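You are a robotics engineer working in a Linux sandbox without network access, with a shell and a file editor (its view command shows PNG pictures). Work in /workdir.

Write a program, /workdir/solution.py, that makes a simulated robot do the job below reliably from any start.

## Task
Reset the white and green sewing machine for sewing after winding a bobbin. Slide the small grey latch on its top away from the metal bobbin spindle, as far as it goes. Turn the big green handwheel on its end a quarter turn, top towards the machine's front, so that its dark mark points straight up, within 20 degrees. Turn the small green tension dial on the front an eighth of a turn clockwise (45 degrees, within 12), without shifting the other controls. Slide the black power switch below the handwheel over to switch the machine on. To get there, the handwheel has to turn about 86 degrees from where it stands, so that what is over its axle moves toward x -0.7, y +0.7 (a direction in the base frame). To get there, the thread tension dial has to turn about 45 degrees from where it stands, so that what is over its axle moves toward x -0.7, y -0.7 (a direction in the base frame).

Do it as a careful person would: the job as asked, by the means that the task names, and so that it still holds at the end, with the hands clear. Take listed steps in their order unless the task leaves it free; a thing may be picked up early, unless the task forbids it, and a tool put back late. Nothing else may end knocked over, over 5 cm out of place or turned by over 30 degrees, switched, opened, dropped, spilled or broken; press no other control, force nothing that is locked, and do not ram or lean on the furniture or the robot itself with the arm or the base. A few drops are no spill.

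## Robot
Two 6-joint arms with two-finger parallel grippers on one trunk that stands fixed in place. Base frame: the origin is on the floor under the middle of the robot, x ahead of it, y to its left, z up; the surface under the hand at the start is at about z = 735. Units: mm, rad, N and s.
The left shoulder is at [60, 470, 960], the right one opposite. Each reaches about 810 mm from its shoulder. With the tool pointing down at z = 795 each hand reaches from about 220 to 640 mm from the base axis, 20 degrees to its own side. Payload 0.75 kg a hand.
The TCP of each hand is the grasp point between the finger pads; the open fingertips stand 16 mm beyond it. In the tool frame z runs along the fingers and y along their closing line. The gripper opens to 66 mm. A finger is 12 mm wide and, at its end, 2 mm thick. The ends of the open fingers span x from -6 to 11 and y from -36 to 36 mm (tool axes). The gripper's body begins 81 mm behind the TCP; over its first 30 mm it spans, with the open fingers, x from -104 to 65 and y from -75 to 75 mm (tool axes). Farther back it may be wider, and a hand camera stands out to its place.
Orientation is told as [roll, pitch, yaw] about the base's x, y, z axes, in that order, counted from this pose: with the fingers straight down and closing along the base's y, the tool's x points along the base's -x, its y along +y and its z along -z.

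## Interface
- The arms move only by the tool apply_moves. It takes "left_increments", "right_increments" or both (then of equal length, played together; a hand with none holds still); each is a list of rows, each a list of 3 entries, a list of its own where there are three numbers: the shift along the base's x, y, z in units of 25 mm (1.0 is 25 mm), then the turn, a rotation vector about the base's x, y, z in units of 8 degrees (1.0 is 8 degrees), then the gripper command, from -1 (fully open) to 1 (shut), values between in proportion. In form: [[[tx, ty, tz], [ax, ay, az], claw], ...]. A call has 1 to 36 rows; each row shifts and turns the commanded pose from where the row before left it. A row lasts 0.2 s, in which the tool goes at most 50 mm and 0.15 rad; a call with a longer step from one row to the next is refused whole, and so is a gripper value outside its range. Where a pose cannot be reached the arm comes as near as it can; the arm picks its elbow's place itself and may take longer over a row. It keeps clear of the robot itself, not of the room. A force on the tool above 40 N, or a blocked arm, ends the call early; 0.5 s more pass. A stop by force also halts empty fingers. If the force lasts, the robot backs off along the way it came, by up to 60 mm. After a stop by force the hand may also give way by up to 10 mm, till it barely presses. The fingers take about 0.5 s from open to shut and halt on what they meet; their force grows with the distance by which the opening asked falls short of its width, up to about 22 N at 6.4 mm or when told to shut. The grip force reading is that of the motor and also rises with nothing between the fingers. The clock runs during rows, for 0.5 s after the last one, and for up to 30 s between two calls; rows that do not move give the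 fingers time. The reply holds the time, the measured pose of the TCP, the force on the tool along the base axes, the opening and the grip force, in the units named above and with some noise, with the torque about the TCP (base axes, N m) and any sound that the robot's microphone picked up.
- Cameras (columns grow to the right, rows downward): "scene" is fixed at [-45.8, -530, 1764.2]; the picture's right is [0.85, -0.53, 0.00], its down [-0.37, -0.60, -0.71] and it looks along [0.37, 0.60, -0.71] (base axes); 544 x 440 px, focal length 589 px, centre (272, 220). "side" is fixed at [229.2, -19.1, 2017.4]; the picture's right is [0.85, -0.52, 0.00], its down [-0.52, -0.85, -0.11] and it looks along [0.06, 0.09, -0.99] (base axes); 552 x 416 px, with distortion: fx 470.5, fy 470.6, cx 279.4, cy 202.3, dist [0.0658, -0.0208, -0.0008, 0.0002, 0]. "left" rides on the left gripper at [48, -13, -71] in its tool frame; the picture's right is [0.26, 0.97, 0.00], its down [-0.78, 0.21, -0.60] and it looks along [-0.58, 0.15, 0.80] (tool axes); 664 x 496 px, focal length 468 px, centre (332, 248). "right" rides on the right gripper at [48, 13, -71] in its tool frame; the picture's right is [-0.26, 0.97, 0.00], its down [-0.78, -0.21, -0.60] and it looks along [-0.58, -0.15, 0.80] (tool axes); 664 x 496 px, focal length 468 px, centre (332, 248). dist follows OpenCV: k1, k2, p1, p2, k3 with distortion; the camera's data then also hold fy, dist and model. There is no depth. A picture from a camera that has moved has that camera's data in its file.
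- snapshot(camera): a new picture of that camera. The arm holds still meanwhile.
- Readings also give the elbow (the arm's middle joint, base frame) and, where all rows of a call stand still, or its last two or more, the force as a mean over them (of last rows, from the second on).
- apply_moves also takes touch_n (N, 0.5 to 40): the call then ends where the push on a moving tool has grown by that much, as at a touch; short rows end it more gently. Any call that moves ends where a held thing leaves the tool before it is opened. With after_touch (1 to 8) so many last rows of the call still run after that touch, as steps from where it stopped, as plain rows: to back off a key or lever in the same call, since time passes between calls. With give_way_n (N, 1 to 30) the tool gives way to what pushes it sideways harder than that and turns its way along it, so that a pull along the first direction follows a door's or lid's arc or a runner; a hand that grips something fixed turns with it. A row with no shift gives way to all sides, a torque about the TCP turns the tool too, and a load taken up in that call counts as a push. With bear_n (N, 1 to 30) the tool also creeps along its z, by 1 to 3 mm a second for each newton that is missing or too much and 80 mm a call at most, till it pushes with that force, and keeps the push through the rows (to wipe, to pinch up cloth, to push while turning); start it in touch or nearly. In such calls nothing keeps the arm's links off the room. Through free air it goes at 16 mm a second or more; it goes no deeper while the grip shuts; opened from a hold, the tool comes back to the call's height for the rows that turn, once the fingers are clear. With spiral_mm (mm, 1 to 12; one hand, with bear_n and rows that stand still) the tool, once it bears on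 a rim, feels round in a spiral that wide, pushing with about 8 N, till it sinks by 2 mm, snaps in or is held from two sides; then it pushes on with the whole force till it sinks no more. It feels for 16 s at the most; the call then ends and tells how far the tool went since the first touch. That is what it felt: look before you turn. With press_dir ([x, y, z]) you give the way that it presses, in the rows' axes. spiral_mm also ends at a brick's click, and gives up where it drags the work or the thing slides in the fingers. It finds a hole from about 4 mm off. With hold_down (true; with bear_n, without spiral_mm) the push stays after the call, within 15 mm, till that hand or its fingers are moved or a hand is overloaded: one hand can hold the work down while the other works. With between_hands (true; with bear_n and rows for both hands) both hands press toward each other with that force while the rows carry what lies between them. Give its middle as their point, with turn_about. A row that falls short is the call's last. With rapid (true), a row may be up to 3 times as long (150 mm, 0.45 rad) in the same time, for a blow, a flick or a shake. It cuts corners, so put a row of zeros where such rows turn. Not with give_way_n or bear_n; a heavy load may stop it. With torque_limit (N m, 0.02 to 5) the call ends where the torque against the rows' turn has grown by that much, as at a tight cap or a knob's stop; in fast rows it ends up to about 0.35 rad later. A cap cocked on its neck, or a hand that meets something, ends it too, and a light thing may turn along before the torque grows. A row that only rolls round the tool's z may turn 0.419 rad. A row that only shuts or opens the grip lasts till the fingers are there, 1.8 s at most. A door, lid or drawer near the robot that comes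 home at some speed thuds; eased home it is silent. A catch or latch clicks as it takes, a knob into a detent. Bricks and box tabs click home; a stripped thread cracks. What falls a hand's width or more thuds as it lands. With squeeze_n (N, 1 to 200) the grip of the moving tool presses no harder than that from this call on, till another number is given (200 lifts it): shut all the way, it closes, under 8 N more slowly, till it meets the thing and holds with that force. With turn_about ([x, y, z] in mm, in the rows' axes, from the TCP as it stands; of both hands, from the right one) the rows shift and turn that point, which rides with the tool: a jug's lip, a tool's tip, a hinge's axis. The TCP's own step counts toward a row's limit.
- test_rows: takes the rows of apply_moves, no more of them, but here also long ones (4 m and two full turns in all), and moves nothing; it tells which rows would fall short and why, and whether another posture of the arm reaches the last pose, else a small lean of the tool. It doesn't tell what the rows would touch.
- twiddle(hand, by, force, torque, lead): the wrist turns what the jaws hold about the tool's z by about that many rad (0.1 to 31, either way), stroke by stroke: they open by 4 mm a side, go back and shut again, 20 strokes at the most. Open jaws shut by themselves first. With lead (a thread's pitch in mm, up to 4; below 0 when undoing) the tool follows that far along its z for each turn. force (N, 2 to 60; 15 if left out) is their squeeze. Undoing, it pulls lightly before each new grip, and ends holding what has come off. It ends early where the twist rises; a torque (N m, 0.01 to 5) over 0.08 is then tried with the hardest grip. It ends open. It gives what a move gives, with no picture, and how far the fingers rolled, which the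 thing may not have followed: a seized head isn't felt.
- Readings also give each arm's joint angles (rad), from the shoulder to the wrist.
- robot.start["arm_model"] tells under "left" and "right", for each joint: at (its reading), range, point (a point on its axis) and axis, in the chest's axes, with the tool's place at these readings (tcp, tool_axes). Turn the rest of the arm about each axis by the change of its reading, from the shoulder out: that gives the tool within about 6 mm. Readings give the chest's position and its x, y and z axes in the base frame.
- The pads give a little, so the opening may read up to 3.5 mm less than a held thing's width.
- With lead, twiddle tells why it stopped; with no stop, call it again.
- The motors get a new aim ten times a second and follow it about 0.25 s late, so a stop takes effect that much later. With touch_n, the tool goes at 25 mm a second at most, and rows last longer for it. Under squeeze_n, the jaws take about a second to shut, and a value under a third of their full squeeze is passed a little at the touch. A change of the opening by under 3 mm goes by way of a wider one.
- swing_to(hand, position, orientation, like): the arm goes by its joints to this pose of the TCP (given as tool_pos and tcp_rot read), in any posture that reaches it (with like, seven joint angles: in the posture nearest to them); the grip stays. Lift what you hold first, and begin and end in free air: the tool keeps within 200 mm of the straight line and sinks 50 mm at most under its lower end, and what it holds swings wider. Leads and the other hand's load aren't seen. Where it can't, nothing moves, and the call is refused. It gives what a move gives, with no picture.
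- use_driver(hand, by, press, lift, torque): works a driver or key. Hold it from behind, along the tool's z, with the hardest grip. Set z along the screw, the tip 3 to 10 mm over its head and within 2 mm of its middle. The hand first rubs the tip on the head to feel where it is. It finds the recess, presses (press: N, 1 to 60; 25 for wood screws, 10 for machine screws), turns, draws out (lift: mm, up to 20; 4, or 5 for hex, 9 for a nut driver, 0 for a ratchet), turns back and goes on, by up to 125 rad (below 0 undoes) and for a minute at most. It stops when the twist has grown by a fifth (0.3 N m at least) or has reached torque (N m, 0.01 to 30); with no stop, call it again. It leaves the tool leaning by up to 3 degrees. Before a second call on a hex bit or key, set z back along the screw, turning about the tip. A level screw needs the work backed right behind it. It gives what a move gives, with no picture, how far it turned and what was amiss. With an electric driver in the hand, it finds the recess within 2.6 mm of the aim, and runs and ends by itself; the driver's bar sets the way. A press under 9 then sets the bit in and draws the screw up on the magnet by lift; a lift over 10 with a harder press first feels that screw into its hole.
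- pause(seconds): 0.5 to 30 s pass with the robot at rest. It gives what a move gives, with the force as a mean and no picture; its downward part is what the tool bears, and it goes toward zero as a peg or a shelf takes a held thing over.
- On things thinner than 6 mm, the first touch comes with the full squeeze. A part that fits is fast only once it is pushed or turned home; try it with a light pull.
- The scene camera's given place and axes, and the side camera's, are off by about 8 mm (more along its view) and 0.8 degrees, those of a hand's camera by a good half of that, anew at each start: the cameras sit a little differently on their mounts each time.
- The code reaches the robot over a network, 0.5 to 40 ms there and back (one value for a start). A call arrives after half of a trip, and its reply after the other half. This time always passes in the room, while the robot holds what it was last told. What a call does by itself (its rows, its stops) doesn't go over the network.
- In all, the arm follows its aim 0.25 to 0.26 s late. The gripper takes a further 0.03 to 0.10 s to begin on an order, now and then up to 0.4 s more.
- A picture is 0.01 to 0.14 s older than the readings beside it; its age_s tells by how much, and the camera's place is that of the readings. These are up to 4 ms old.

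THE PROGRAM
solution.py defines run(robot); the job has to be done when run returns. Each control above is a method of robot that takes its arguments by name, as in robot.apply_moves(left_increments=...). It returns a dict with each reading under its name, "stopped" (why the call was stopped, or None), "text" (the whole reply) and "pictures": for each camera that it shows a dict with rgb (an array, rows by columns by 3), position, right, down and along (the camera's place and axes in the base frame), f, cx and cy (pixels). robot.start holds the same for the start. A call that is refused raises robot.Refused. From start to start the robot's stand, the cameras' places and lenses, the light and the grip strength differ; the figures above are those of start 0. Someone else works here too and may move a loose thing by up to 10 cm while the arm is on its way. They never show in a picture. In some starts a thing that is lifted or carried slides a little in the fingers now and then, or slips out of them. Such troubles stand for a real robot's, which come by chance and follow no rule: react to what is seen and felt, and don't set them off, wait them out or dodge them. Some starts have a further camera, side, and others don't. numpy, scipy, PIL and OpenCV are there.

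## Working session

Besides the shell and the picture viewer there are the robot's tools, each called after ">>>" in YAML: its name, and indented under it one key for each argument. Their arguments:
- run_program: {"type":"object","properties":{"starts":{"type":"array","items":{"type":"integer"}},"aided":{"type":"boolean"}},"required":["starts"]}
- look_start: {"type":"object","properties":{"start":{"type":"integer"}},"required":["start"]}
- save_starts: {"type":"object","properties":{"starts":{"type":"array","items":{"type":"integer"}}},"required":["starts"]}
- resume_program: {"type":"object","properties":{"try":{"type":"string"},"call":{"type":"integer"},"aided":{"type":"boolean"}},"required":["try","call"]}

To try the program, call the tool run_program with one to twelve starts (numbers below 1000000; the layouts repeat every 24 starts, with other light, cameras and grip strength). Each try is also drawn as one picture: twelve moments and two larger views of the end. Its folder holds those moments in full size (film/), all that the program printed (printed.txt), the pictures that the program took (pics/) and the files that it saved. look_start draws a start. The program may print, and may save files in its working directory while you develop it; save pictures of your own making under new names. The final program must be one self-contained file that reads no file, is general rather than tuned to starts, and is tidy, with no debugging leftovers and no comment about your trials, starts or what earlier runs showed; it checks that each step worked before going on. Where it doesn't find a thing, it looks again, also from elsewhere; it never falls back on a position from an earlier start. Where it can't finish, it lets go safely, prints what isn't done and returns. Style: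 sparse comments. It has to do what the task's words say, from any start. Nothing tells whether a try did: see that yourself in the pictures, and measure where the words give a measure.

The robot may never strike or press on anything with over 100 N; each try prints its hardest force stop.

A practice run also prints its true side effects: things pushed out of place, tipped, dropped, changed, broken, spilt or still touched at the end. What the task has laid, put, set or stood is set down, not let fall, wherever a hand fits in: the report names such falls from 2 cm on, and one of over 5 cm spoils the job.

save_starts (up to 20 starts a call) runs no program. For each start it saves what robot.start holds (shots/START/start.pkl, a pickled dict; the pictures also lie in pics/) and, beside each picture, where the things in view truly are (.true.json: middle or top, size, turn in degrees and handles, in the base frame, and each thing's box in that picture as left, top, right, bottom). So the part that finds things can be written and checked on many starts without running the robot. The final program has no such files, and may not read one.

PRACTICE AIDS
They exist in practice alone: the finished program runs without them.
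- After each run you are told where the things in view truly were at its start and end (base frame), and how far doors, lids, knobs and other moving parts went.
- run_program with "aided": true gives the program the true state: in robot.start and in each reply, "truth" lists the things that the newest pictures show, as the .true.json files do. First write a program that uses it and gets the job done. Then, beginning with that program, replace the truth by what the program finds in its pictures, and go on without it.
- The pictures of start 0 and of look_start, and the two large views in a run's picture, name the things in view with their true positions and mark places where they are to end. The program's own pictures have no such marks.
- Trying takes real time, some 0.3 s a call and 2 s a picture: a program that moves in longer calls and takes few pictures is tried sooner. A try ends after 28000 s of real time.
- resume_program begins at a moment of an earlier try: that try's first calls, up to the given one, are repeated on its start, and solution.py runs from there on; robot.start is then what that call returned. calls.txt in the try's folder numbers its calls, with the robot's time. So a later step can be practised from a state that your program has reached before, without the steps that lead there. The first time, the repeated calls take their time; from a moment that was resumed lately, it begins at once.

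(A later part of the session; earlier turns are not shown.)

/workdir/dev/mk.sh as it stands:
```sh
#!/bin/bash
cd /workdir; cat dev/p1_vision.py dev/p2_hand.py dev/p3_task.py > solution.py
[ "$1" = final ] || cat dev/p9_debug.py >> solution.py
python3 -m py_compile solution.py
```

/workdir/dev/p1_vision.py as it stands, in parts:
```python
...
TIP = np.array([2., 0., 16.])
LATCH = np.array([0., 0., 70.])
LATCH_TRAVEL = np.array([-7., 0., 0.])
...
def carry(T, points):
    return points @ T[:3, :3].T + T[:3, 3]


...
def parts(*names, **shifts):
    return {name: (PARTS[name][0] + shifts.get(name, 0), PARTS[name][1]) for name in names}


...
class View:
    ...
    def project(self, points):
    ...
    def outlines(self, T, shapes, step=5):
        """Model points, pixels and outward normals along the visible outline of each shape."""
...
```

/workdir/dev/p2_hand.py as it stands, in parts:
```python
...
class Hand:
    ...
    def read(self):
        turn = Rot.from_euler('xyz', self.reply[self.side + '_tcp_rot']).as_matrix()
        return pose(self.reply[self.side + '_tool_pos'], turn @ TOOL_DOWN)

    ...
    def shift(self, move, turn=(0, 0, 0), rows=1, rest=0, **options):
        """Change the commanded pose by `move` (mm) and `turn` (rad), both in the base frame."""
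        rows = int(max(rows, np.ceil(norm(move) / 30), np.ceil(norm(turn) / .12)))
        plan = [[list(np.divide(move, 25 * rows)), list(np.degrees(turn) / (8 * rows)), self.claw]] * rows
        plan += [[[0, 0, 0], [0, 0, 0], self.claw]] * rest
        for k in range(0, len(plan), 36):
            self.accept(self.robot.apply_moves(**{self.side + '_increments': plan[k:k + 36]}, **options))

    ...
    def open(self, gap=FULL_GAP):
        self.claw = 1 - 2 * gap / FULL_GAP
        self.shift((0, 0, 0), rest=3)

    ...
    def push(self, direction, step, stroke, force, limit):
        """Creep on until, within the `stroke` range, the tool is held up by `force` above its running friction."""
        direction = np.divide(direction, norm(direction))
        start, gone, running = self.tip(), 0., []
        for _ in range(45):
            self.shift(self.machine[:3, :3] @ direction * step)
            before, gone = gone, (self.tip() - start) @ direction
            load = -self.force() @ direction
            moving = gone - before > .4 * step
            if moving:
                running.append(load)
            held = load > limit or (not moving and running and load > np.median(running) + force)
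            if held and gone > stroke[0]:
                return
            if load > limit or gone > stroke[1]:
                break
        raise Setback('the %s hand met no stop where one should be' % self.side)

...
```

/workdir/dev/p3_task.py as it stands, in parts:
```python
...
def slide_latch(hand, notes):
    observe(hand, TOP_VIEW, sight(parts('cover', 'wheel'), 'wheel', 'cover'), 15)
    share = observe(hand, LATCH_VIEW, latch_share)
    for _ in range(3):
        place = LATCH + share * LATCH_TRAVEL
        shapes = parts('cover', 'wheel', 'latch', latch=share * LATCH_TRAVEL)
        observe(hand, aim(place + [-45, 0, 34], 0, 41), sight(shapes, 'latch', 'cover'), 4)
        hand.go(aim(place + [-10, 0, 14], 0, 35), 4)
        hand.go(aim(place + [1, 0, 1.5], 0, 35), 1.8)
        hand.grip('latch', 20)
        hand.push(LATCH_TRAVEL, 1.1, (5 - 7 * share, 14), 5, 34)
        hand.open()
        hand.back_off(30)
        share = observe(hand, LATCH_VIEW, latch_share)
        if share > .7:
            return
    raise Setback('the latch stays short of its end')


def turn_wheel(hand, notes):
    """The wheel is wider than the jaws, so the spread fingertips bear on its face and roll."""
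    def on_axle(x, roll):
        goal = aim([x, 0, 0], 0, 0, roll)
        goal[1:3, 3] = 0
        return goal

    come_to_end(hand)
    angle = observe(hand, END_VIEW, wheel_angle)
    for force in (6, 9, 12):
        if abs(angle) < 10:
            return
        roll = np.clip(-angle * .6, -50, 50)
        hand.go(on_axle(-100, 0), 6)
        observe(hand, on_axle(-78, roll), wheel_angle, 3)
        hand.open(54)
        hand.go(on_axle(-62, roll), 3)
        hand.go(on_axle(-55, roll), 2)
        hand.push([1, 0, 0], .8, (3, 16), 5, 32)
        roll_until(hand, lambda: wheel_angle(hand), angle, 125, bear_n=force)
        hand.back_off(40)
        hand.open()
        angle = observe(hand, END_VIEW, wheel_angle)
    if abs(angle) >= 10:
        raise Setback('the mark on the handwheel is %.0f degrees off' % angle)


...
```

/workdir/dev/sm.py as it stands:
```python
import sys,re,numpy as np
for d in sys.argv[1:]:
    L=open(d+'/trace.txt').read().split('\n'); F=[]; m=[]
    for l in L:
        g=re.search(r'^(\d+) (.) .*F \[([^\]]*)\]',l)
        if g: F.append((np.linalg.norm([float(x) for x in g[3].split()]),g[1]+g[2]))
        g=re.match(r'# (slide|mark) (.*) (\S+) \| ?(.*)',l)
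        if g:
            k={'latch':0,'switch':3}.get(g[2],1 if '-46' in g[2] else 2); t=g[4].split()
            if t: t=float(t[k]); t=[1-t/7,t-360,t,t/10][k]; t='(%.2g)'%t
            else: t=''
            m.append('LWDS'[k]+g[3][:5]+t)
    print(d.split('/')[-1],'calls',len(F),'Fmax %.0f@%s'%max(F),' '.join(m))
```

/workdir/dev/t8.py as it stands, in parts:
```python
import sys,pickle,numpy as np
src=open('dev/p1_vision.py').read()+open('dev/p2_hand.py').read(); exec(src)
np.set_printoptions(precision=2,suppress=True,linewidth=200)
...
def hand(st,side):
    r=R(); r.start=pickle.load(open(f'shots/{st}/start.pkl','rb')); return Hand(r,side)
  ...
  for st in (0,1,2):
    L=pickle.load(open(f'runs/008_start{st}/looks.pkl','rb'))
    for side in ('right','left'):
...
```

```bash
cd /workdir && python3 dev/sm.py runs/009*; for s in 1 3; do echo == $s; grep shift runs/009_start$s/trace.txt | awk '/gap 5[34]/' | tail -9 | sed 's/  */ /g; s/. shift//' | cut -c1-140; done; echo; grep shift runs/009_start1/trace.txt | sed -n '6,30p' | sed 's/  */ /g; s/. shift//; s/273.7.*//' | cut -c1-140
```

```text
009_start1 calls 102 Fmax 33@23r L-0.05(0) L1.15(1) W-86.2(-86) W-86.2(-86) W-52.9(-52) W-16.4(-15) W-3.43(-1.5) W-1.73(-0.6) W-2.79(-2.8) D-0.96(-0) D-0.98(-0) D42.59(43) D41.59(44) S-0.2(-0) S0.9(1)
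009_start3 calls 110 Fmax 37@61r L-0.2(0) L0.9(1) W-86.6(-86) W-86.3(-86) W-51.9(-51) W-16.6(-15) W-6.62(-4.2) W-1.6(-0.1) W-1.45(-1.4) D-1.32(-0) D-1.09(-0) D41.77(45) D42.91(45) S-0.15(-0) S0.95(1)
009_start7 calls 97 Fmax 31@28r L-0.1(0) L1.05(1) W-86.3(-86) W-86.3(-86) W-49.9(-50) W-13.3(-12) W-4.85(-2.8) W-0.55(1.2) W0.35(0.6) D-1.03(-0) D-0.98(-0) D43.94(45) D43.23(45) S-0.2(-0) S0.9(1)
== 1
50  [0.8 0. 0. ] tip [-50. 0.4 -1.5] rot [ 0.3 -0.4 49.9] F [-14.4 -0.4 4.5] Mz -0.03 gap 53.6 | 0.0 273.7 -0.0 -0.0 
51  [0.8 0. 0. ] tip [-48.9 0.6 -1.2] rot [ 0.3 -0.4 49.9] F [-16.4 -0. 4.6] Mz -0.01 gap 53.6 | 0.0 273.7 -0.0 -0.0 
52  [0.8 0. 0. ] tip [-47.6 0.5 -1.7] rot [ 0.3 -0.4 49.8] F [-20.4 -1. 5.3] Mz -0.05 gap 53.9 | -0.0 273.7 -0.0 -0.0 
53  [0.8 0. 0. ] tip [-47.4 0.4 -1.8] rot [ 0.3 -0.4 49.9] F [-24.8 -1.6 6.4] Mz -0.02 gap 53.8 | -0.0 273.7 0.0 -0.0 
54  [0. 0. 0.] tip [-47.4 -0.3 -8.6] rot [0.9 0.2 5.3] F [-27. 1.2 5.3] Mz 0.20 gap 53.4 | 0.0 307.5 -0.0 -0.0 
56  [0. 0. 0.] tip [-47.2 -7.1 -8.4] rot [ 2.1 0.3 -39.9] F [-28.9 0.4 3.3] Mz 0.23 gap 54.0 | 0.0 345.1 -0.0 -0.0 
58  [0. 0. 0.] tip [-47.3 -10. -6.6] rot [ 2.5 0.5 -56.4] F [-28.2 -1.4 3.2] Mz 0.14 gap 54.1 | 0.0 358.5 -0.0 -0.0 
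60  [0. 0. 0.] tip [-47.1 -10.8 -7.4] rot [ 2.2 0.6 -59.6] F [-27.9 -0.9 -0.4] Mz 0.13 gap 54.2 | 0.0 359.4 -0.0 -0.0 
62  [-39.8 -4.1 10.2] tip [-82.3 -7.8 -9. ] rot [ 2.8 1.7 -60.5] F [15.8 0.7 -9.3] Mz 0.05 gap 54.0 | 0.0 357.2 -0.0 -0.0 
== 3
58  [0.8 0. 0. ] tip [-47.5 2.5 -1.3] rot [ 0.1 -0.1 50.3] F [-11.9 -0.8 4.3] Mz 0.03 gap 54.1 | 0.0 273.7 -0.0 -0.0 
59  [0.8 0. 0. ] tip [-47.3 2.5 -1.3] rot [ 0.1 -0.1 50.3] F [-16.5 -1.9 5.3] Mz -0.06 gap 54.1 | 0.0 273.7 -0.0 -0.0 
60  [0.8 0. 0. ] tip [-46.8 3.1 -2.5] rot [ 0.2 -0. 50.3] F [-27.7 -2.4 7.6] Mz -0.01 gap 53.2 | 0.0 271.6 -0.0 -0.0 
61  [0.8 0. 0. ] tip [-46.6 3.2 -2.7] rot [ 0.2 -0. 50.3] F [-36. -3.2 8. ] Mz -0.04 gap 53.1 | 0.0 271.3 -0.0 -0.0 
62  [0. 0. 0.] tip [-46.7 2.1 -9.5] rot [1.1 0.2 5.8] F [-21.6 1.9 4.6] Mz 0.19 gap 53.8 | 0.0 308.9 -0.0 -0.0 
64  [0. 0. 0.] tip [-47.9 -7.4 -11.2] rot [ 1.6 0.7 -39.2] F [-20.2 0.1 -2.9] Mz 0.12 gap 54.7 | 0.0 344.7 -0.0 -0.0 
66  [0. 0. 0.] tip [-47.1 -10.6 -10.6] rot [ 2. 1.2 -55.7] F [-19.2 -0.5 -4.1] Mz 0.23 gap 54.6 | 0.0 355.8 -0.0 -0.0 
68  [0. 0. 0.] tip [-47.3 -12. -10.3] rot [ 1.9 1.6 -62.1] F [-23.7 -3.9 -5.5] Mz 0.10 gap 54.7 | 0.0 359.9 -0.0 -0.0 
70  [-39.9 -1.2 12.7] tip [-82.1 -4.7 0.1] rot [ 3.1 2. -63.4] F [13.4 0.4 -9.3] Mz -0.00 gap 53.8 | 0.0 358.6 -0.0 -0.0 

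10  [0. 0. 0.] tip [ 2.9 -0.2 71.4] rot [ 0.3 34.6 0.1] F [-14.4 -1.1 -0.3] Mz 0.03 gap 18.8 | 7.0 
11  [-1.1 -0. 0. ] tip [ 3. -0.3 71.4] rot [ 0.3 34.6 0.1] F [-7.6 -1.2 2.6] Mz 0.04 gap 18.8 | 7.0 
12  [-1.1 -0. 0. ] tip [ 3. -0.3 71.4] rot [ 0.3 34.6 0.1] F [ 4.6 -0.6 6.4] Mz 0.05 gap 18.8 | 7.0 
13  [-1.1 -0. 0. ] tip [ 3.1 -0.3 71.3] rot [ 0.3 34.4 0.1] F [13.3 -0.7 9.7] Mz 0.03 gap 18.8 | 7.0 
14  [-1.1 -0. 0. ] tip [ 3.1 -0.3 71.3] rot [ 0.2 34.2 0.1] F [17.4 1.7 9.5] Mz -0.07 gap 18.8 | 7.0 
15  [-1.1 -0. 0. ] tip [ 2.4 -0.3 71.5] rot [ 0.2 34.1 0. ] F [23.8 0.7 10. ] Mz -0.06 gap 18.8 | 6.5 
16  [-1.1 -0. 0. ] tip [ 1.9 -0.3 71.6] rot [ 0.3 34.2 0. ] F [24. -0.2 9.5] Mz 0.03 gap 18.8 | 5.7 
17  [-1.1 -0. 0. ] tip [ 0. -0.3 71.4] rot [ 0.2 34.2 0. ] F [23.1 -0.4 8.8] Mz 0.05 gap 18.8 | 4.0 
18  [-1.1 -0. 0. ] tip [-0.9 -0.3 71.6] rot [ 0.2 34.2 0. ] F [24. 0.9 9.2] Mz -0.06 gap 18.8 | 3.2 
19  [-1.1 -0. 0. ] tip [-1.3 -0.3 71.6] rot [ 0.2 34. 0. ] F [21.1 -0.2 9.5] Mz 0.04 gap 18.8 | 2.7 
20  [-1.1 -0. 0. ] tip [-2.2 -0.2 71.3] rot [ 0.2 34. 0. ] F [22.8 -0.5 9.2] Mz 0.04 gap 18.8 | 2.1 
21  [-1.1 -0. 0. ] tip [-2.9 -0.2 71.3] rot [ 0.2 34. 0. ] F [23.4 0.6 9.2] Mz 0.07 gap 18.8 | 1.4 
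22  [-1.1 -0. 0. ] tip [-4. -0.2 71.4] rot [ 0.2 33.8 0.1] F [24.2 -0.2 10. ] Mz 0.08 gap 18.8 | -0.0 
23  [-1.1 -0. 0. ] tip [-4.3 -0.2 71.5] rot [ 0.1 33.7 0. ] F [31.4 1.8 9.2] Mz -0.03 gap 18.8 | -0.0 
24  [0. 0. 0.] tip [-7.1 -0.1 65.7] rot [ 0.1 34.7 -0.1] F [14.5 0.4 3.8] Mz 0.02 gap 65.9 | 0.0 
25  [-25. -0.2 26.5] tip [-29. -0.1 80.4] rot [ 0.2 35.8 -0.1] F [22.6 0.8 1.1] Mz -0.06 gap 65.9 | 0.0 
26  [-74.8 0.6 60.2] tip [-106.9 4.5 137.9] rot [ 0.3 48.4 0.2] F [-0.6 -0.6 -9.2] Mz 0.06 gap 65.9 | 0.0 
27  [ 2. -4.2 2.4] tip [-106.5 2.9 144.1] rot [ 0.2 48.1 -0.1] F [-3.5 0.4 -9.9] Mz -0.03 gap 65.9 | 0.0 
28  [ 1.7 -3.1 -3.9] tip [-105.1 -0.1 146. ] rot [-0.2 47.5 -0.2] F [15.6 0.2 6.6] Mz 0.02 gap 65.9 | 0.0 
29  [ 0.4 -0.3 -5.9] tip [-104.7 0.9 143.3] rot [ 0.2 47.4 0.4] F [16.5 1.9 8.6] Mz -0.08 gap 65.9 | 0.0 
31  [-87.8 -3.9 11.6] tip [-193.1 -0.4 157. ] rot [-0.5 57.7 -0.8] F [16.9 1.5 6.6] Mz -0.05 gap 65.9 | 0.0 
35  [ 49.4 -1.3 100.1] tip [-104. 7.7 -10.5] rot [1. 1.3 0.5] F [-12.8 -0.9 6. ] Mz -0.05 gap 65.9 | 0.0 
36  [ 4.3 -6.6 8.6] tip [-99. 1.9 -2.2] rot [ 0.3 -0.1 0.5] F [-12.8 -0.5 2. ] Mz -0.01 gap 65.9 | 0.0 
37  [21.1 -0.3 0.6] tip [-77.9 1.2 3.4] rot [-1.5 0.3 49.6] F [-14.8 -1.9 3.2] Mz -0.09 gap 65.9 | 0.0 
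38  [ 0. -0.4 -4.8] tip [-76.7 3.3 -2.9] rot [-0.1 0.4 50.2] F [-12.9 0.1 6.4] Mz 0.02 gap 65.9 | 0.0 
```

```bash
cd /workdir && python3 - <<'E'
s=open('dev/p2_hand.py').read()
s=s.replace('''            if moving:
                running.append(load)
            held = load > limit or (not moving and running and load > np.median(running) + force)
''','''            held = load > limit or (running and load > np.median(running) + force * (2 if moving else 1))
            if moving:
                running.append(load)
''')
open('dev/p2_hand.py','w').write(s)
s=open('dev/p3_task.py').read()
s=s.replace("hand.push([1, 0, 0], .8, (3, 16), 5, 32)","hand.push([1, 0, 0], .6, (2, 16), 4, 32)").replace("on_axle(-55, roll), 2)","on_axle(-54, roll), 2)")
s=s.replace("(5 - 7 * share, 14), 5, 34)\n","(5 - 7 * share, 14), 5, 34)\n        hand.shift((0, 0, 8), rows=3)\n")
open('dev/p3_task.py','w').write(s)
E
dev/mk.sh
```

```text
(no output)
```

>>> run_program:
  starts: [4,5,6,8,11,12]

```text
start 4: the program ran to its end; ended at 140 s after 126 calls; force stops 0; side effects: none; picture: runs/010_start4/film.png
truly, at the start (base frame, mm): bobbin winder latch middle [536.0, 6.0, 1027.0], slid to 7.0 (shut 0.0, open 7.0); handwheel middle [512.0, -19.0, 957.0], turned to 273.7 degrees (shut 0.0, open 360.0); thread tension dial middle [671.0, 230.0, 961.0], turned to -0.0 degrees (shut -120.0, open 120.0); sewing machine power switch middle [500.0, 6.0, 821.0], slid to -0.0 (shut 0.0, open 10.0); speed slider middle [562.0, 118.0, 814.0], slid to 0.0 (shut 0.0, open 58.0)
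truly, at the end (base frame, mm): bobbin winder latch middle [531.0, 1.0, 1027.0], slid to 0.0 (shut 0.0, open 7.0); handwheel middle [512.0, -19.0, 957.0], turned to 360.4 degrees (shut 0.0, open 360.0); thread tension dial middle [671.0, 230.0, 961.0], turned to 44.7 degrees (shut -120.0, open 120.0); sewing machine power switch middle [500.0, 6.0, 831.0], slid to 10.0 (shut 0.0, open 10.0); speed slider middle [562.0, 118.0, 814.0], slid to 0.0 (shut 0.0, open 58.0); embroidery hoop middle [483.0, -506.0, 739.0], turned 55.0 degrees
truly, parts that move: bobbin winder latch slides from 0 (shut) to 7 (open) mm: 7 at the start, -0 to 7 on the way, 0 at the end; handwheel turns from 0 (shut) to 360 (open) degrees: 273.7 at the start, 273.7 to 360.4 on the way, 360.4 at the end; thread tension dial turns from -120 (shut) to 120 (open) degrees: -0 at the start, -0 to 44.7 on the way, 44.7 at the end; sewing machine power switch slides from 0 (shut) to 10 (open) mm: -0 at the start, -0 to 10 on the way, 10 at the end; speed slider slides from 0 (shut) to 58 (open) mm: 0 at the start, 0 to 0 on the way, 0 at the end; bobbin winder shaft turns from 0 (shut) to 360 (open) degrees: -0 at the start, -0 to -0 on the way, 0 at the end; needle up-down key slides from 0 (shut) to 2 (open) mm: -0 at the start, -0 to -0 on the way, -0 at the end; pedal treadle turns from 0 (shut) to 8 (open) degrees: -0 at the start, -0 to -0 on the way, -0 at the end
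All four controls are set.

start 5: the program ran to its end; ended at 129 s after 114 calls; force stops 0; side effects: none; picture: runs/010_start5/film.png
truly, at the start (base frame, mm): bobbin winder latch middle [501.0, -30.0, 1027.0], slid to 7.0 (shut 0.0, open 7.0); handwheel middle [476.0, -54.0, 957.0], turned to 273.7 degrees (shut 0.0, open 360.0); thread tension dial middle [636.0, 194.0, 961.0], turned to -0.0 degrees (shut -120.0, open 120.0); sewing machine power switch middle [465.0, -29.0, 821.0], slid to -0.0 (shut 0.0, open 10.0); speed slider middle [527.0, 83.0, 814.0], slid to 0.0 (shut 0.0, open 58.0)
truly, at the end (base frame, mm): bobbin winder latch middle [496.0, -35.0, 1027.0], slid to 0.0 (shut 0.0, open 7.0); handwheel middle [476.0, -54.0, 957.0], turned to 359.0 degrees (shut 0.0, open 360.0); thread tension dial middle [636.0, 194.0, 961.0], turned to 44.8 degrees (shut -120.0, open 120.0); sewing machine power switch middle [465.0, -29.0, 831.0], slid to 10.0 (shut 0.0, open 10.0); speed slider middle [527.0, 83.0, 814.0], slid to 0.0 (shut 0.0, open 58.0); embroidery hoop middle [448.0, -541.0, 739.0], turned 55.0 degrees
truly, parts that move: bobbin winder latch slides from 0 (shut) to 7 (open) mm: 7 at the start, -0 to 7 on the way, 0 at the end; handwheel turns from 0 (shut) to 360 (open) degrees: 273.7 at the start, 273.7 to 359.9 on the way, 359 at the end; thread tension dial turns from -120 (shut) to 120 (open) degrees: -0 at the start, -0 to 44.8 on the way, 44.8 at the end; sewing machine power switch slides from 0 (shut) to 10 (open) mm: -0 at the start, -0 to 10 on the way, 10 at the end; speed slider slides from 0 (shut) to 58 (open) mm: 0 at the start, 0 to 0 on the way, 0 at the end; bobbin winder shaft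 turns from 0 (shut) to 360 (open) degrees: -0 at the start, -0 to -0 on the way, 0 at the end; start key slides from 0 (shut) to 2 (open) mm: -0 at the start, -0 to -0 on the way, -0 at the end; pedal treadle turns from 0 (shut) to 8 (open) degrees: -0 at the start, -0 to -0 on the way, -0 at the end
All four controls are set.

start 6: the program ran to its end; ended at 130 s after 114 calls; force stops 0; side effects: none; picture: runs/010_start6/film.png
truly, at the start (base frame, mm): bobbin winder latch middle [430.0, -30.0, 1027.0], slid to 7.0 (shut 0.0, open 7.0); handwheel middle [405.0, -54.0, 957.0], turned to 273.7 degrees (shut 0.0, open 360.0); thread tension dial middle [565.0, 194.0, 961.0], turned to -0.0 degrees (shut -120.0, open 120.0); sewing machine power switch middle [394.0, -29.0, 821.0], slid to -0.0 (shut 0.0, open 10.0); speed slider middle [456.0, 83.0, 814.0], slid to 0.0 (shut 0.0, open 58.0); embroidery hoop middle [377.0, -541.0, 739.0], turned 55.0 degrees; bobbin middle [417.0, -375.0, 741.0], turned -45.0 degrees; bobbin middle [441.0, -415.0, 741.0], turned -45.0 degrees; needle up-down key middle [612.0, 232.0, 948.0], slid to -0.0 (shut 0.0, open 2.0)
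truly, at the end (base frame, mm): bobbin winder latch middle [425.0, -35.0, 1027.0], slid to 0.0 (shut 0.0, open 7.0); handwheel middle [405.0, -54.0, 957.0], turned to 358.3 degrees (shut 0.0, open 360.0); thread tension dial middle [565.0, 194.0, 961.0], turned to 45.7 degrees (shut -120.0, open 120.0); sewing machine power switch middle [394.0, -29.0, 831.0], slid to 10.0 (shut 0.0, open 10.0); speed slider middle [456.0, 83.0, 814.0], slid to 0.0 (shut 0.0, open 58.0); embroidery hoop middle [377.0, -541.0, 739.0], turned 55.0 degrees; bobbin middle [441.0, -415.0, 741.0], turned -45.0 degrees; bobbin middle [417.0, -375.0, 741.0], turned -45.0 degrees; needle up-down key middle [612.0, 232.0, 948.0], slid to -0.0 (shut 0.0, open 2.0); bobbin middle [481.0, -438.0, 741.0], turned -45.0 degrees; start key middle [633.0, 254.0, 948.0], slid to -0.0 (shut 0.0, open 2.0)
truly, parts that move: bobbin winder latch slides from 0 (shut) to 7 (open) mm: 7 at the start, -0 to 7 on the way, 0 at the end; handwheel turns from 0 (shut) to 360 (open) degrees: 273.7 at the start, 273.7 to 359.7 on the way, 358.3 at the end; thread tension dial turns from -120 (shut) to 120 (open) degrees: -0 at the start, -0 to 45.7 on the way, 45.7 at the end; sewing machine power switch slides from 0 (shut) to 10 (open) mm: -0 at the start, -0 to 10 on the way, 10 at the end; speed slider slides from 0 (shut) to 58 (open) mm: 0 at the start, 0 to 0 on the way, 0 at the end; needle up-down key slides from 0 (shut) to 2 (open) mm: -0 at the start, -0 to -0 on the way, -0 at the end; bobbin winder shaft turns from 0 (shut) to 360 (open) degrees: -0 at the start, -0 to -0 on the way, -0 at the end; dot stitch key slides from 0 (shut) to 2 (open) mm: -0 at the start, -0 to -0 on the way, -0 at the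 end
All four controls are set.

start 8: the program ran to its end; ended at 144 s after 126 calls; force stops 0; side effects: none; picture: runs/010_start8/film.png
truly, at the start (base frame, mm): bobbin winder latch middle [501.0, -30.0, 1027.0], slid to 7.0 (shut 0.0, open 7.0); handwheel middle [476.0, -54.0, 957.0], turned to 273.7 degrees (shut 0.0, open 360.0); thread tension dial middle [636.0, 194.0, 961.0], turned to -0.0 degrees (shut -120.0, open 120.0); sewing machine power switch middle [465.0, -29.0, 821.0], slid to -0.0 (shut 0.0, open 10.0); speed slider middle [527.0, 83.0, 814.0], slid to 0.0 (shut 0.0, open 58.0)
truly, at the end (base frame, mm): bobbin winder latch middle [496.0, -35.0, 1027.0], slid to 0.0 (shut 0.0, open 7.0); handwheel middle [476.0, -54.0, 957.0], turned to 359.4 degrees (shut 0.0, open 360.0); thread tension dial middle [636.0, 194.0, 961.0], turned to 44.6 degrees (shut -120.0, open 120.0); sewing machine power switch middle [465.0, -29.0, 831.0], slid to 10.0 (shut 0.0, open 10.0); speed slider middle [527.0, 83.0, 814.0], slid to 0.0 (shut 0.0, open 58.0); embroidery hoop middle [448.0, -541.0, 739.0], turned 55.0 degrees
truly, parts that move: bobbin winder latch slides from 0 (shut) to 7 (open) mm: 7 at the start, -0 to 7 on the way, 0 at the end; handwheel turns from 0 (shut) to 360 (open) degrees: 273.7 at the start, 273.7 to 361.2 on the way, 359.4 at the end; thread tension dial turns from -120 (shut) to 120 (open) degrees: -0 at the start, -0 to 44.6 on the way, 44.6 at the end; sewing machine power switch slides from 0 (shut) to 10 (open) mm: -0 at the start, -0 to 10 on the way, 10 at the end; speed slider slides from 0 (shut) to 58 (open) mm: 0 at the start, 0 to 0 on the way, 0 at the end; bobbin winder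 shaft turns from 0 (shut) to 360 (open) degrees: -0 at the start, -0 to -0 on the way, 0 at the end; start key slides from 0 (shut) to 2 (open) mm: -0 at the start, -0 to -0 on the way, -0 at the end; pedal treadle turns from 0 (shut) to 8 (open) degrees: -0 at the start, -0 to -0 on the way, -0 at the end
All four controls are set.

start 11: the program ran to its end; ended at 136 s after 120 calls; force stops 0; side effects: none; picture: runs/010_start11/film.png
truly, at the start (base frame, mm): bobbin winder latch middle [430.0, -30.0, 1027.0], slid to 7.0 (shut 0.0, open 7.0); handwheel middle [405.0, -54.0, 957.0], turned to 273.7 degrees (shut 0.0, open 360.0); thread tension dial middle [565.0, 194.0, 961.0], turned to -0.0 degrees (shut -120.0, open 120.0); sewing machine power switch middle [394.0, -29.0, 821.0], slid to -0.0 (shut 0.0, open 10.0); speed slider middle [456.0, 83.0, 814.0], slid to 0.0 (shut 0.0, open 58.0); embroidery hoop middle [377.0, -541.0, 739.0], turned 55.0 degrees; needle up-down key middle [612.0, 232.0, 948.0], slid to -0.0 (shut 0.0, open 2.0); bobbin middle [441.0, -415.0, 741.0], turned -45.0 degrees; bobbin middle [417.0, -375.0, 741.0], turned -45.0 degrees; start key middle [633.0, 253.0, 948.0], slid to -0.0 (shut 0.0, open 2.0)
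truly, at the end (base frame, mm): bobbin winder latch middle [425.0, -35.0, 1027.0], slid to 0.0 (shut 0.0, open 7.0); handwheel middle [405.0, -54.0, 957.0], turned to 358.8 degrees (shut 0.0, open 360.0); thread tension dial middle [565.0, 194.0, 961.0], turned to 44.2 degrees (shut -120.0, open 120.0); sewing machine power switch middle [394.0, -29.0, 831.0], slid to 10.0 (shut 0.0, open 10.0); speed slider middle [456.0, 83.0, 814.0], slid to 0.0 (shut 0.0, open 58.0); embroidery hoop middle [377.0, -541.0, 739.0], turned 55.0 degrees; bobbin middle [441.0, -415.0, 741.0], turned -45.0 degrees; bobbin middle [417.0, -375.0, 741.0], turned -45.0 degrees; needle up-down key middle [612.0, 232.0, 948.0], slid to -0.0 (shut 0.0, open 2.0); start key middle [633.0, 254.0, 948.0], slid to -0.0 (shut 0.0, open 2.0); bobbin middle [481.0, -438.0, 741.0], turned -45.0 degrees
truly, parts that move: bobbin winder latch slides from 0 (shut) to 7 (open) mm: 7 at the start, -0 to 7 on the way, 0 at the end; handwheel turns from 0 (shut) to 360 (open) degrees: 273.7 at the start, 273.7 to 358.8 on the way, 358.8 at the end; thread tension dial turns from -120 (shut) to 120 (open) degrees: -0 at the start, -0 to 44.2 on the way, 44.2 at the end; sewing machine power switch slides from 0 (shut) to 10 (open) mm: -0 at the start, -0 to 10 on the way, 10 at the end; speed slider slides from 0 (shut) to 58 (open) mm: 0 at the start, 0 to 0 on the way, 0 at the end; needle up-down key slides from 0 (shut) to 2 (open) mm: -0 at the start, -0 to -0 on the way, -0 at the end; start key slides from 0 (shut) to 2 (open) mm: -0 at the start, -0 to -0 on the way, -0 at the end; bobbin winder shaft turns from 0 (shut) to 360 (open) degrees: -0 at the start, -0 to -0 on the way, 0 at the end
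All four controls are set.

start 12: the program ran to its end; ended at 216 s after 189 calls; force stops 0; side effects: none; picture: runs/010_start12/film.png
truly, at the start (base frame, mm): bobbin winder latch middle [430.0, -30.0, 1027.0], slid to 7.0 (shut 0.0, open 7.0); handwheel middle [405.0, -54.0, 957.0], turned to 273.7 degrees (shut 0.0, open 360.0); thread tension dial middle [565.0, 194.0, 961.0], turned to -0.0 degrees (shut -120.0, open 120.0); sewing machine power switch middle [394.0, -29.0, 821.0], slid to -0.0 (shut 0.0, open 10.0); speed slider middle [456.0, 83.0, 814.0], slid to 0.0 (shut 0.0, open 58.0); embroidery hoop middle [377.0, -541.0, 739.0], turned 55.0 degrees; needle up-down key middle [612.0, 232.0, 948.0], slid to -0.0 (shut 0.0, open 2.0); bobbin middle [441.0, -415.0, 741.0], turned -45.0 degrees; bobbin middle [417.0, -375.0, 741.0], turned -45.0 degrees; start key middle [633.0, 253.0, 948.0], slid to -0.0 (shut 0.0, open 2.0)
truly, at the end (base frame, mm): bobbin winder latch middle [425.0, -35.0, 1027.0], slid to 0.0 (shut 0.0, open 7.0); handwheel middle [405.0, -54.0, 957.0], turned to 362.0 degrees (shut 0.0, open 360.0); thread tension dial middle [565.0, 194.0, 961.0], turned to 45.4 degrees (shut -120.0, open 120.0); sewing machine power switch middle [394.0, -29.0, 831.0], slid to 10.0 (shut 0.0, open 10.0); speed slider middle [456.0, 83.0, 814.0], slid to 0.0 (shut 0.0, open 58.0); embroidery hoop middle [377.0, -541.0, 739.0], turned 55.0 degrees; bobbin middle [441.0, -415.0, 741.0], turned -45.0 degrees; bobbin middle [417.0, -375.0, 741.0], turned -45.0 degrees; needle up-down key middle [612.0, 232.0, 948.0], slid to -0.0 (shut 0.0, open 2.0); start key middle [633.0, 253.0, 948.0], slid to -0.0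 (shut 0.0, open 2.0); bobbin middle [481.0, -438.0, 741.0], turned -45.0 degrees
truly, parts that move: bobbin winder latch slides from 0 (shut) to 7 (open) mm: 7 at the start, -0 to 7 on the way, 0 at the end; handwheel turns from 0 (shut) to 360 (open) degrees: 273.7 at the start, 273.7 to 362.3 on the way, 362 at the end; thread tension dial turns from -120 (shut) to 120 (open) degrees: -0 at the start, -0 to 45.4 on the way, 45.4 at the end; sewing machine power switch slides from 0 (shut) to 10 (open) mm: -0 at the start, -0 to 10 on the way, 10 at the end; speed slider slides from 0 (shut) to 58 (open) mm: 0 at the start, 0 to 0 on the way, 0 at the end; needle up-down key slides from 0 (shut) to 2 (open) mm: -0 at the start, -0 to -0 on the way, -0 at the end; start key slides from 0 (shut) to 2 (open) mm: -0 at the start, -0 to -0 on the way, -0 at the end; bobbin winder shaft turns from 0 (shut) to 360 (open) degrees: -0 at the start, -0 to -0 on the way, 0 at the end
Could not slide the bobbin latch: the right hand met no stop where one should be
Could not turn the tension dial: it found no way there; nothing moved
All four controls are set.
```

```bash
cd /workdir && python3 dev/sm.py runs/010*; head -42 runs/010_start12/trace.txt | sed 's/  */ /g; s/. shift//' | cut -c1-130; grep -n -B3 -A3 -i "swing" runs/010_start12/calls.txt | grep -i -A1 -B1 left | cut -c1-260 | head -20
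```

```text
010_start11 calls 100 Fmax 30@30r L-0.0 L1.05 W-86.1 W-86.0 W-46.0 W-11.1 W-2.47 W-1.58 D-0.83 D-0.91 D41.34 D42.57 S-0.15 S0.9
010_start12 calls 156 Fmax 35@58r L-0.15 L0.55 L1.05 L1.05 W-86.2 W-86.0 W-17.0 W-7.79 W-3.2 W1.11 W1.82 D-1.13 D-1.27 D44.24 D43.69 S-0.2 S0.85
010_start4 calls 107 Fmax 33@25r L-0.1 L1.1 W-86.0 W-86.0 W-42.0 W-0.4 W0.5 D-1.17 D-0.99 D43.48 D42.9 S-0.2 S0.9
010_start5 calls 94 Fmax 27@104r L-0.1 L0.8 W-86.1 W-85.9 W-53.5 W-15.9 W-1.63 W-0.85 D-0.84 D-0.66 D43.54 D43.12 S-0.25 S0.9
010_start6 calls 94 Fmax 26@105r L-0.15 L1.05 W-86.1 W-85.9 W-48.6 W-5.69 W-2.19 W-1.26 D-0.73 D-1.0 D44.56 D44.15 S-0.15 S0.9
010_start8 calls 106 Fmax 28@25r L-0.2 L1.1 W-86.0 W-86.0 W-44.0 W-3.72 W0.26 W-0.74 D-1.02 D-0.92 D42.88 D42.87 S-0.15 S0.9
2  [206.7 228.5 -31.9] tip [-199.6 -0.9 153. ] rot [-0.3 58.4 0. ] F [-8.5 -3.5 -4.6] Mz 0.06 gap 65.8 | 
3 r look [7.5 8.5 4.1] [-1.6 -0.9 1.2] cover 91/111 wheel 73/73
4  [ 84. -8.8 -20.2] tip [-106. 1.5 136.5] rot [-0.2 48. -0.6] F [-13.1 -1.7 -5.9] Mz 0.02 gap 65.8 | 
5 r look [-0.2 3.2 -1.4] [-0.3 0.1 0.5] cover 124/146 wheel 29/30
# slide latch -0.15 | 
6  [ 59. -5.2 -33.3] tip [-45.9 2.2 103. ] rot [ 0.5 41.3 0. ] F [-13.4 -1.3 -4. ] Mz 0.04 gap 65.8 | 
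7 r look [ 1. -0.1 0. ] [-0.2 -0.1 -0.1] cover 100/141 wheel 0/0 latch 35/43
8  [ 33.2 -2.2 -20.8] tip [-8.1 1.9 87.9] rot [-0. 34.5 -0.1] F [-2.6 0.1 3.9] Mz 0.07 gap 65.8 | 
9  [-1.9 -1.7 -3.9] tip [-7.9 0.1 85. ] rot [ 0.3 34.5 0.3] F [1.3 1. 5.6] Mz 0.07 gap 65.8 | 
10  [ 8.7 0.2 -13.5] tip [-2.9 -1.2 67.8] rot [-0.4 35.5 -0.3] F [-14.3 -2.3 0.7] Mz 0.14 gap 65.8 | 
11  [3.9 0.8 3.6] tip [ 1.5 0.7 67.9] rot [ 0.1 35.3 0.1] F [-14.8 -1.9 -0.4] Mz 0.09 gap 65.8 | 
12  [-0.5 -0.8 3.5] tip [ 2. 0.3 69.2] rot [ 0.1 35.2 0.1] F [-13.5 -0.7 -4.3] Mz -0.08 gap 65.8 | 
13  [-1. -0.4 2.2] tip [ 2.1 -0.1 69.3] rot [ 0.2 35.4 0. ] F [-6.9 -0.3 -2.9] Mz -0.06 gap 65.8 | 
14  [-1.1 0.1 2.2] tip [ 3.1 -2.6 70.8] rot [-0.5 34.9 -0.1] F [ 0.9 -0.8 -1.2] Mz 0.06 gap 65.8 | 
15  [-1.9 2.5 0.9] tip [ 2.6 -0. 70.1] rot [-0.2 35. -0.3] F [ 9.5 0.4 -0.2] Mz 0.08 gap 65.8 | 
16  [-1.6 0. 1.5] tip [ 1.8 0.4 68.8] rot [-0.2 35.1 -0.3] F [13.8 1.9 0.4] Mz -0.07 gap 65.8 | 
17  [-0.8 -0.6 2.6] tip [ 0.6 1.1 67.7] rot [-0. 35.5 0.2] F [18.3 2.5 -1.3] Mz -0.05 gap 65.8 | 
18  [ 0.3 -1.2 3.7] tip [-0.1 1. 67.8] rot [ 0.4 35.7 0. ] F [10.1 3.6 -4.8] Mz -0.06 gap 65.8 | 
19  [ 1. -1.1 3.5] tip [ 1.1 -1.1 69.6] rot [-0.1 35.1 -0.2] F [12.7 1.4 -2.1] Mz 0.07 gap 65.8 | 
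20  [0. 0. 0.] tip [ 1. -0.5 69.8] rot [ 0.1 35.3 -0.1] F [7.1 0.7 0.5] Mz -0.16 gap 18.7 | 
21  [-1.1 0. 0. ] tip [ 0.6 -0.6 69.6] rot [ 0. 35.3 -0.1] F [14.3 2.2 0. ] Mz -0.05 gap 18.7 | 
22  [-1.1 0. 0. ] tip [ 0.5 -0.6 69.6] rot [ 0. 35.3 -0.1] F [20.8 3.2 0.2] Mz 0.03 gap 18.7 | 
23  [-1.1 0. 0. ] tip [-0.7 -0.5 69.8] rot [ 0.1 35.3 -0. ] F [20.8 2. 0.8] Mz 0.02 gap 18.7 | 
24  [-1.1 0. 0. ] tip [-1.8 -0.5 69.7] rot [ 0.1 35.3 -0. ] F [20.4 2.7 -0.1] Mz 0.02 gap 18.7 | 
25  [-1.1 0. 0. ] tip [-2.8 -0.7 69.5] rot [ 0.1 35.3 -0. ] F [20.2 2.4 0.1] Mz 0.03 gap 18.7 | 
26  [-1.1 0. 0. ] tip [-4.1 -0.7 69.5] rot [ 0.1 35.3 -0. ] F [20.6 2. 0.4] Mz -0.04 gap 18.7 | 
27  [-1.1 0. 0. ] tip [-5.1 -0.7 69.6] rot [ 0.1 35.3 -0. ] F [20.2 1.9 -0.4] Mz -0.01 gap 18.7 | 
28  [-1.1 0. 0. ] tip [-5.9 -0.4 69.7] rot [ 0.1 35.3 -0. ] F [22.5 2.7 0.8] Mz 0.03 gap 18.7 | 
29  [-1.1 0. 0. ] tip [-6. -0.3 69.7] rot [ 0.2 35.1 0.1] F [25.9 2.7 0.6] Mz 0.03 gap 18.7 | 
30  [0. 0. 8.] tip [-7. -0.5 69.9] rot [ 0.2 35.5 0.1] F [ 17.6 0.7 -14.5] Mz -0.09 gap 18.7 | 
31  [0. 0. 0.] tip [-9. -2.1 79.3] rot [-0.1 34.8 -0. ] F [ 9.4 2.2 -3.8] Mz -0.07 gap 66.0 | 
32  [-24.4 0.1 27.5] tip [-30. -3.4 112.8] rot [-0.4 34.1 -0. ] F [18. 1.2 0.4] Mz -0.03 gap 66.0 | 
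33  [-71.5 4.3 31. ] tip [-105.2 -3.5 139.3] rot [-0.7 48.1 -0.1] F [ 1.6 -0.9 -8.3] Mz -0.00 gap 66.0 | 
34 r look [ 1.3 -0.1 -0.1] [-0. -0.2 -0. ] cover 130/150 wheel 19/19
# slide latch 0.55 | 
35  [ 52.9 3.5 -37.3] tip [-55.3 4.9 123.8] rot [ 0.8 39.4 0.2] F [1.1 0.6 6.4] Mz 0.06 gap 66.0 | 
36  [ 6.3 -4.1 -19.8] tip [-49.3 1.8 104.4] rot [ 0.5 40.6 0.2] F [1.8 0.2 7.4] Mz 0.03 gap 66.0 | 
37 r look [0. 0. 0.] [0. 0. 0.] None
38  [-10.2 13.2 10.2] tip [-56.2 11. 98.2] rot [-0.5 42.6 -0.2] F [ 4.1 -0.3 -3.5] Mz 0.04 gap 66.0 | 
39  [-3.9 3.4 15.5] tip [-59.7 15.7 107.1] rot [-0.3 42. -0.4] F [ 5.6 0.8 -4.4] Mz -0.07 gap 66.0 | 
40  [-0.6 -1. 6.6] tip [-60.5 16.2 112.9] rot [-0.2 41.4 -0.2] F [ 4.6 0.2 -5.3] Mz -0.01 gap 66.0 | 
41 r look [0. 0. 0.] [0. 0. 0.] None
```

```bash
cd /workdir && grep -E '^[0-9]+ l' runs/010_start12/trace.txt | head -14 | sed 's/  */ /g' | cut -c1-150; for s in 4 5 6 8 11; do grep -E '^[0-9]+ l look' runs/010_start$s/trace.txt | head -2 | sed 's/  */ /g' | cut -c1-150; done
```

```text
62 l shift [0. 0. 0.] tip [253.5 439.2 185.1] rot [135. 89.6 180. ] F [0.6 0.1 0.8] Mz 0.04 gap 66.3 | 
63 l swing_to tip [253.3 439. 185. ] rot [ 151. 89.6 -164.1] F [ 3.6 -2.2 6. ] Mz 0.05 gap 66.3 | 
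126 l shift [ -1.9 -190.9 -36.4] tip [254.8 241.7 149.4] rot [-80. 58.6 -0.2] F [ 0.9 -0.8 7.8] Mz 0.01 gap 66.3 | 
127 l look [-0.1 6.4 -2.8] [-4.9 1.4 0.9] cover 154/155 dial 37/37 needle key 16/16 start key 20/20
128 l swing_to tip [254.5 246.8 147.2] rot [-82.3 54. -4. ] F [ 0.9 -0.8 7.8] Mz 0.01 gap 66.3 | 
129 l shift [0. 0. 0.] tip [254.6 246.3 146. ] rot [-82.2 53.9 -4.1] F [-0.1 -0.8 5.3] Mz -0.00 gap 66.3 | 
130 l shift [-6.4 36. 69.7] tip [248.8 276.7 201.6] rot [-84. 55.4 -5.1] F [-0.1 -2.1 -8.8] Mz 0.00 gap 66.3 | 
131 l swing_to tip [255.2 437.7 170.5] rot [-102.3 85.8 -56.4] F [ 7.9 -8.5 7.7] Mz 0.08 gap 66.3 | 
136 l shift [ -5.7 -185.9 -31.1] tip [252.2 247.3 155.1] rot [-79.6 57.7 -0.6] F [0.6 0.3 4.5] Mz 0.01 gap 66.3 | 
137 l look [-1. 8.3 -2.3] [-4.7 1.5 1.1] cover 156/158 dial 36/36 needle key 16/16 start key 20/20
138 l swing_to tip [253.7 159.2 8. ] rot [-89.7 10.5 0.4] F [ 0. -3.4 5.8] Mz -0.07 gap 66.3 | 
139 l look [13.9 -1.5 4.9] [ 0.3 -0.9 2.7] cover 60/62 dial 66/66 needle key 32/32 start key 40/40
140 l shift [-17. -59.8 -16.8] tip [254.5 102.6 -6.6] rot [-89.2 1.2 -22.6] F [-4.1 9.3 7. ] Mz 0.11 gap 66.3 | 
141 l shift [-1.2 -8.1 9.5] tip [253.4 93.9 3.6] rot [-90. -0.3 -23.2] F [-4.8 10.9 3.3] Mz -0.03 gap 66.3 | 
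73 l look [-10.8 3. -5. ] [-4.1 2.7 2.4] cover 152/152 dial 36/36 needle key 16/16 start key 19/19
75 l look [ 7.9 -4.8 5.2] [ 0.6 -1. 2.4] cover 60/61 dial 64/65 needle key 32/32 start key 40/40
69 l look [-5. 19.2 -8.7] [-1.7 -2.4 0.7] cover 128/130 dial 35/35 needle key 15/15 start key 19/19
71 l look [ 3. -3.2 5.1] [ 0.3 -0.1 1.4] cover 62/62 dial 64/65 needle key 32/32 start key 39/39
69 l look [-3.5 14.8 -3.7] [-3.5 -2.6 -0.4] cover 127/128 dial 36/36 needle key 16/16 start key 19/19
71 l look [-3.2 -2.2 4. ] [0.1 0.5 0.1] cover 59/59 dial 64/64 needle key 32/32 start key 40/40
75 l look [-7.2 -5.5 -7.7] [-2.8 1. 0.1] cover 143/144 dial 37/37 needle key 16/16 start key 20/20
77 l look [ 7.8 -7.2 3.9] [ 0.5 -0.7 2.3] cover 61/61 dial 65/67 needle key 33/33 start key 41/41
74 l look [-18.9 -3.5 -10.9] [-1.1 -0. -1.9] cover 135/135 dial 35/35 needle key 16/16 start key 18/19
76 l look [ 5.2 -8.9 4.3] [ 0.6 -0.5 1.6] cover 56/57 dial 63/64 needle key 31/31 start key 39/39
```

```bash
cd /workdir && cat > dev/t10.py <<'E'
import sys,pickle,numpy as np,glob
exec(open('dev/p1_vision.py').read()+open('dev/p2_hand.py').read())
tiles=[]
for d in sorted(glob.glob('runs/010*')):
    L=[l for l in pickle.load(open(d+'/looks.pkl','rb')) if l['side']=='right' and l['T'] is not None and abs(carry(l['before'],TIP)[0]+105)<12 and l['before'][2,3]>100]
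    for l,sh in zip(L[:2],(0,1)):
        v=View(l['pic']); T=l['T']; c=v.project(carry(T,LATCH+[-3,0,0])).astype(int)
        im=cv2.resize(l['pic']['rgb'][c[1]-40:c[1]+40,c[0]-50:c[0]+50],None,fx=3,fy=3,interpolation=cv2.INTER_CUBIC)
        o=v.outlines(T,parts('latch',latch=sh*LATCH_TRAVEL),4)['latch']
        for p in o[1]: cv2.circle(im,tuple(((p-c+[50,40]+.5)*3).astype(int).tolist()),1,(255,0,0),-1)
        cv2.putText(im,d[9:]+' %d'%sh,(3,14),0,.5,(255,255,0),1); tiles.append(im)
cv2.imwrite('dev/o.png',np.vstack([np.hstack(tiles[k:k+4]) for k in range(0,12,4)])[...,::-1])
E
python3 dev/t10.py; grep -n -i "swing" runs/010_start12/calls.txt | cut -c1-330 | tail -7
```

```text
90:90 94.2 s swing_to
130:130 137.3 s swing_to
133:133 144.2 s swing_to
137:137 153.1 s swing_to
157:157 178.4 s swing_to
160:160 185.2 s swing_to
188:188 215.6 s swing_to
```

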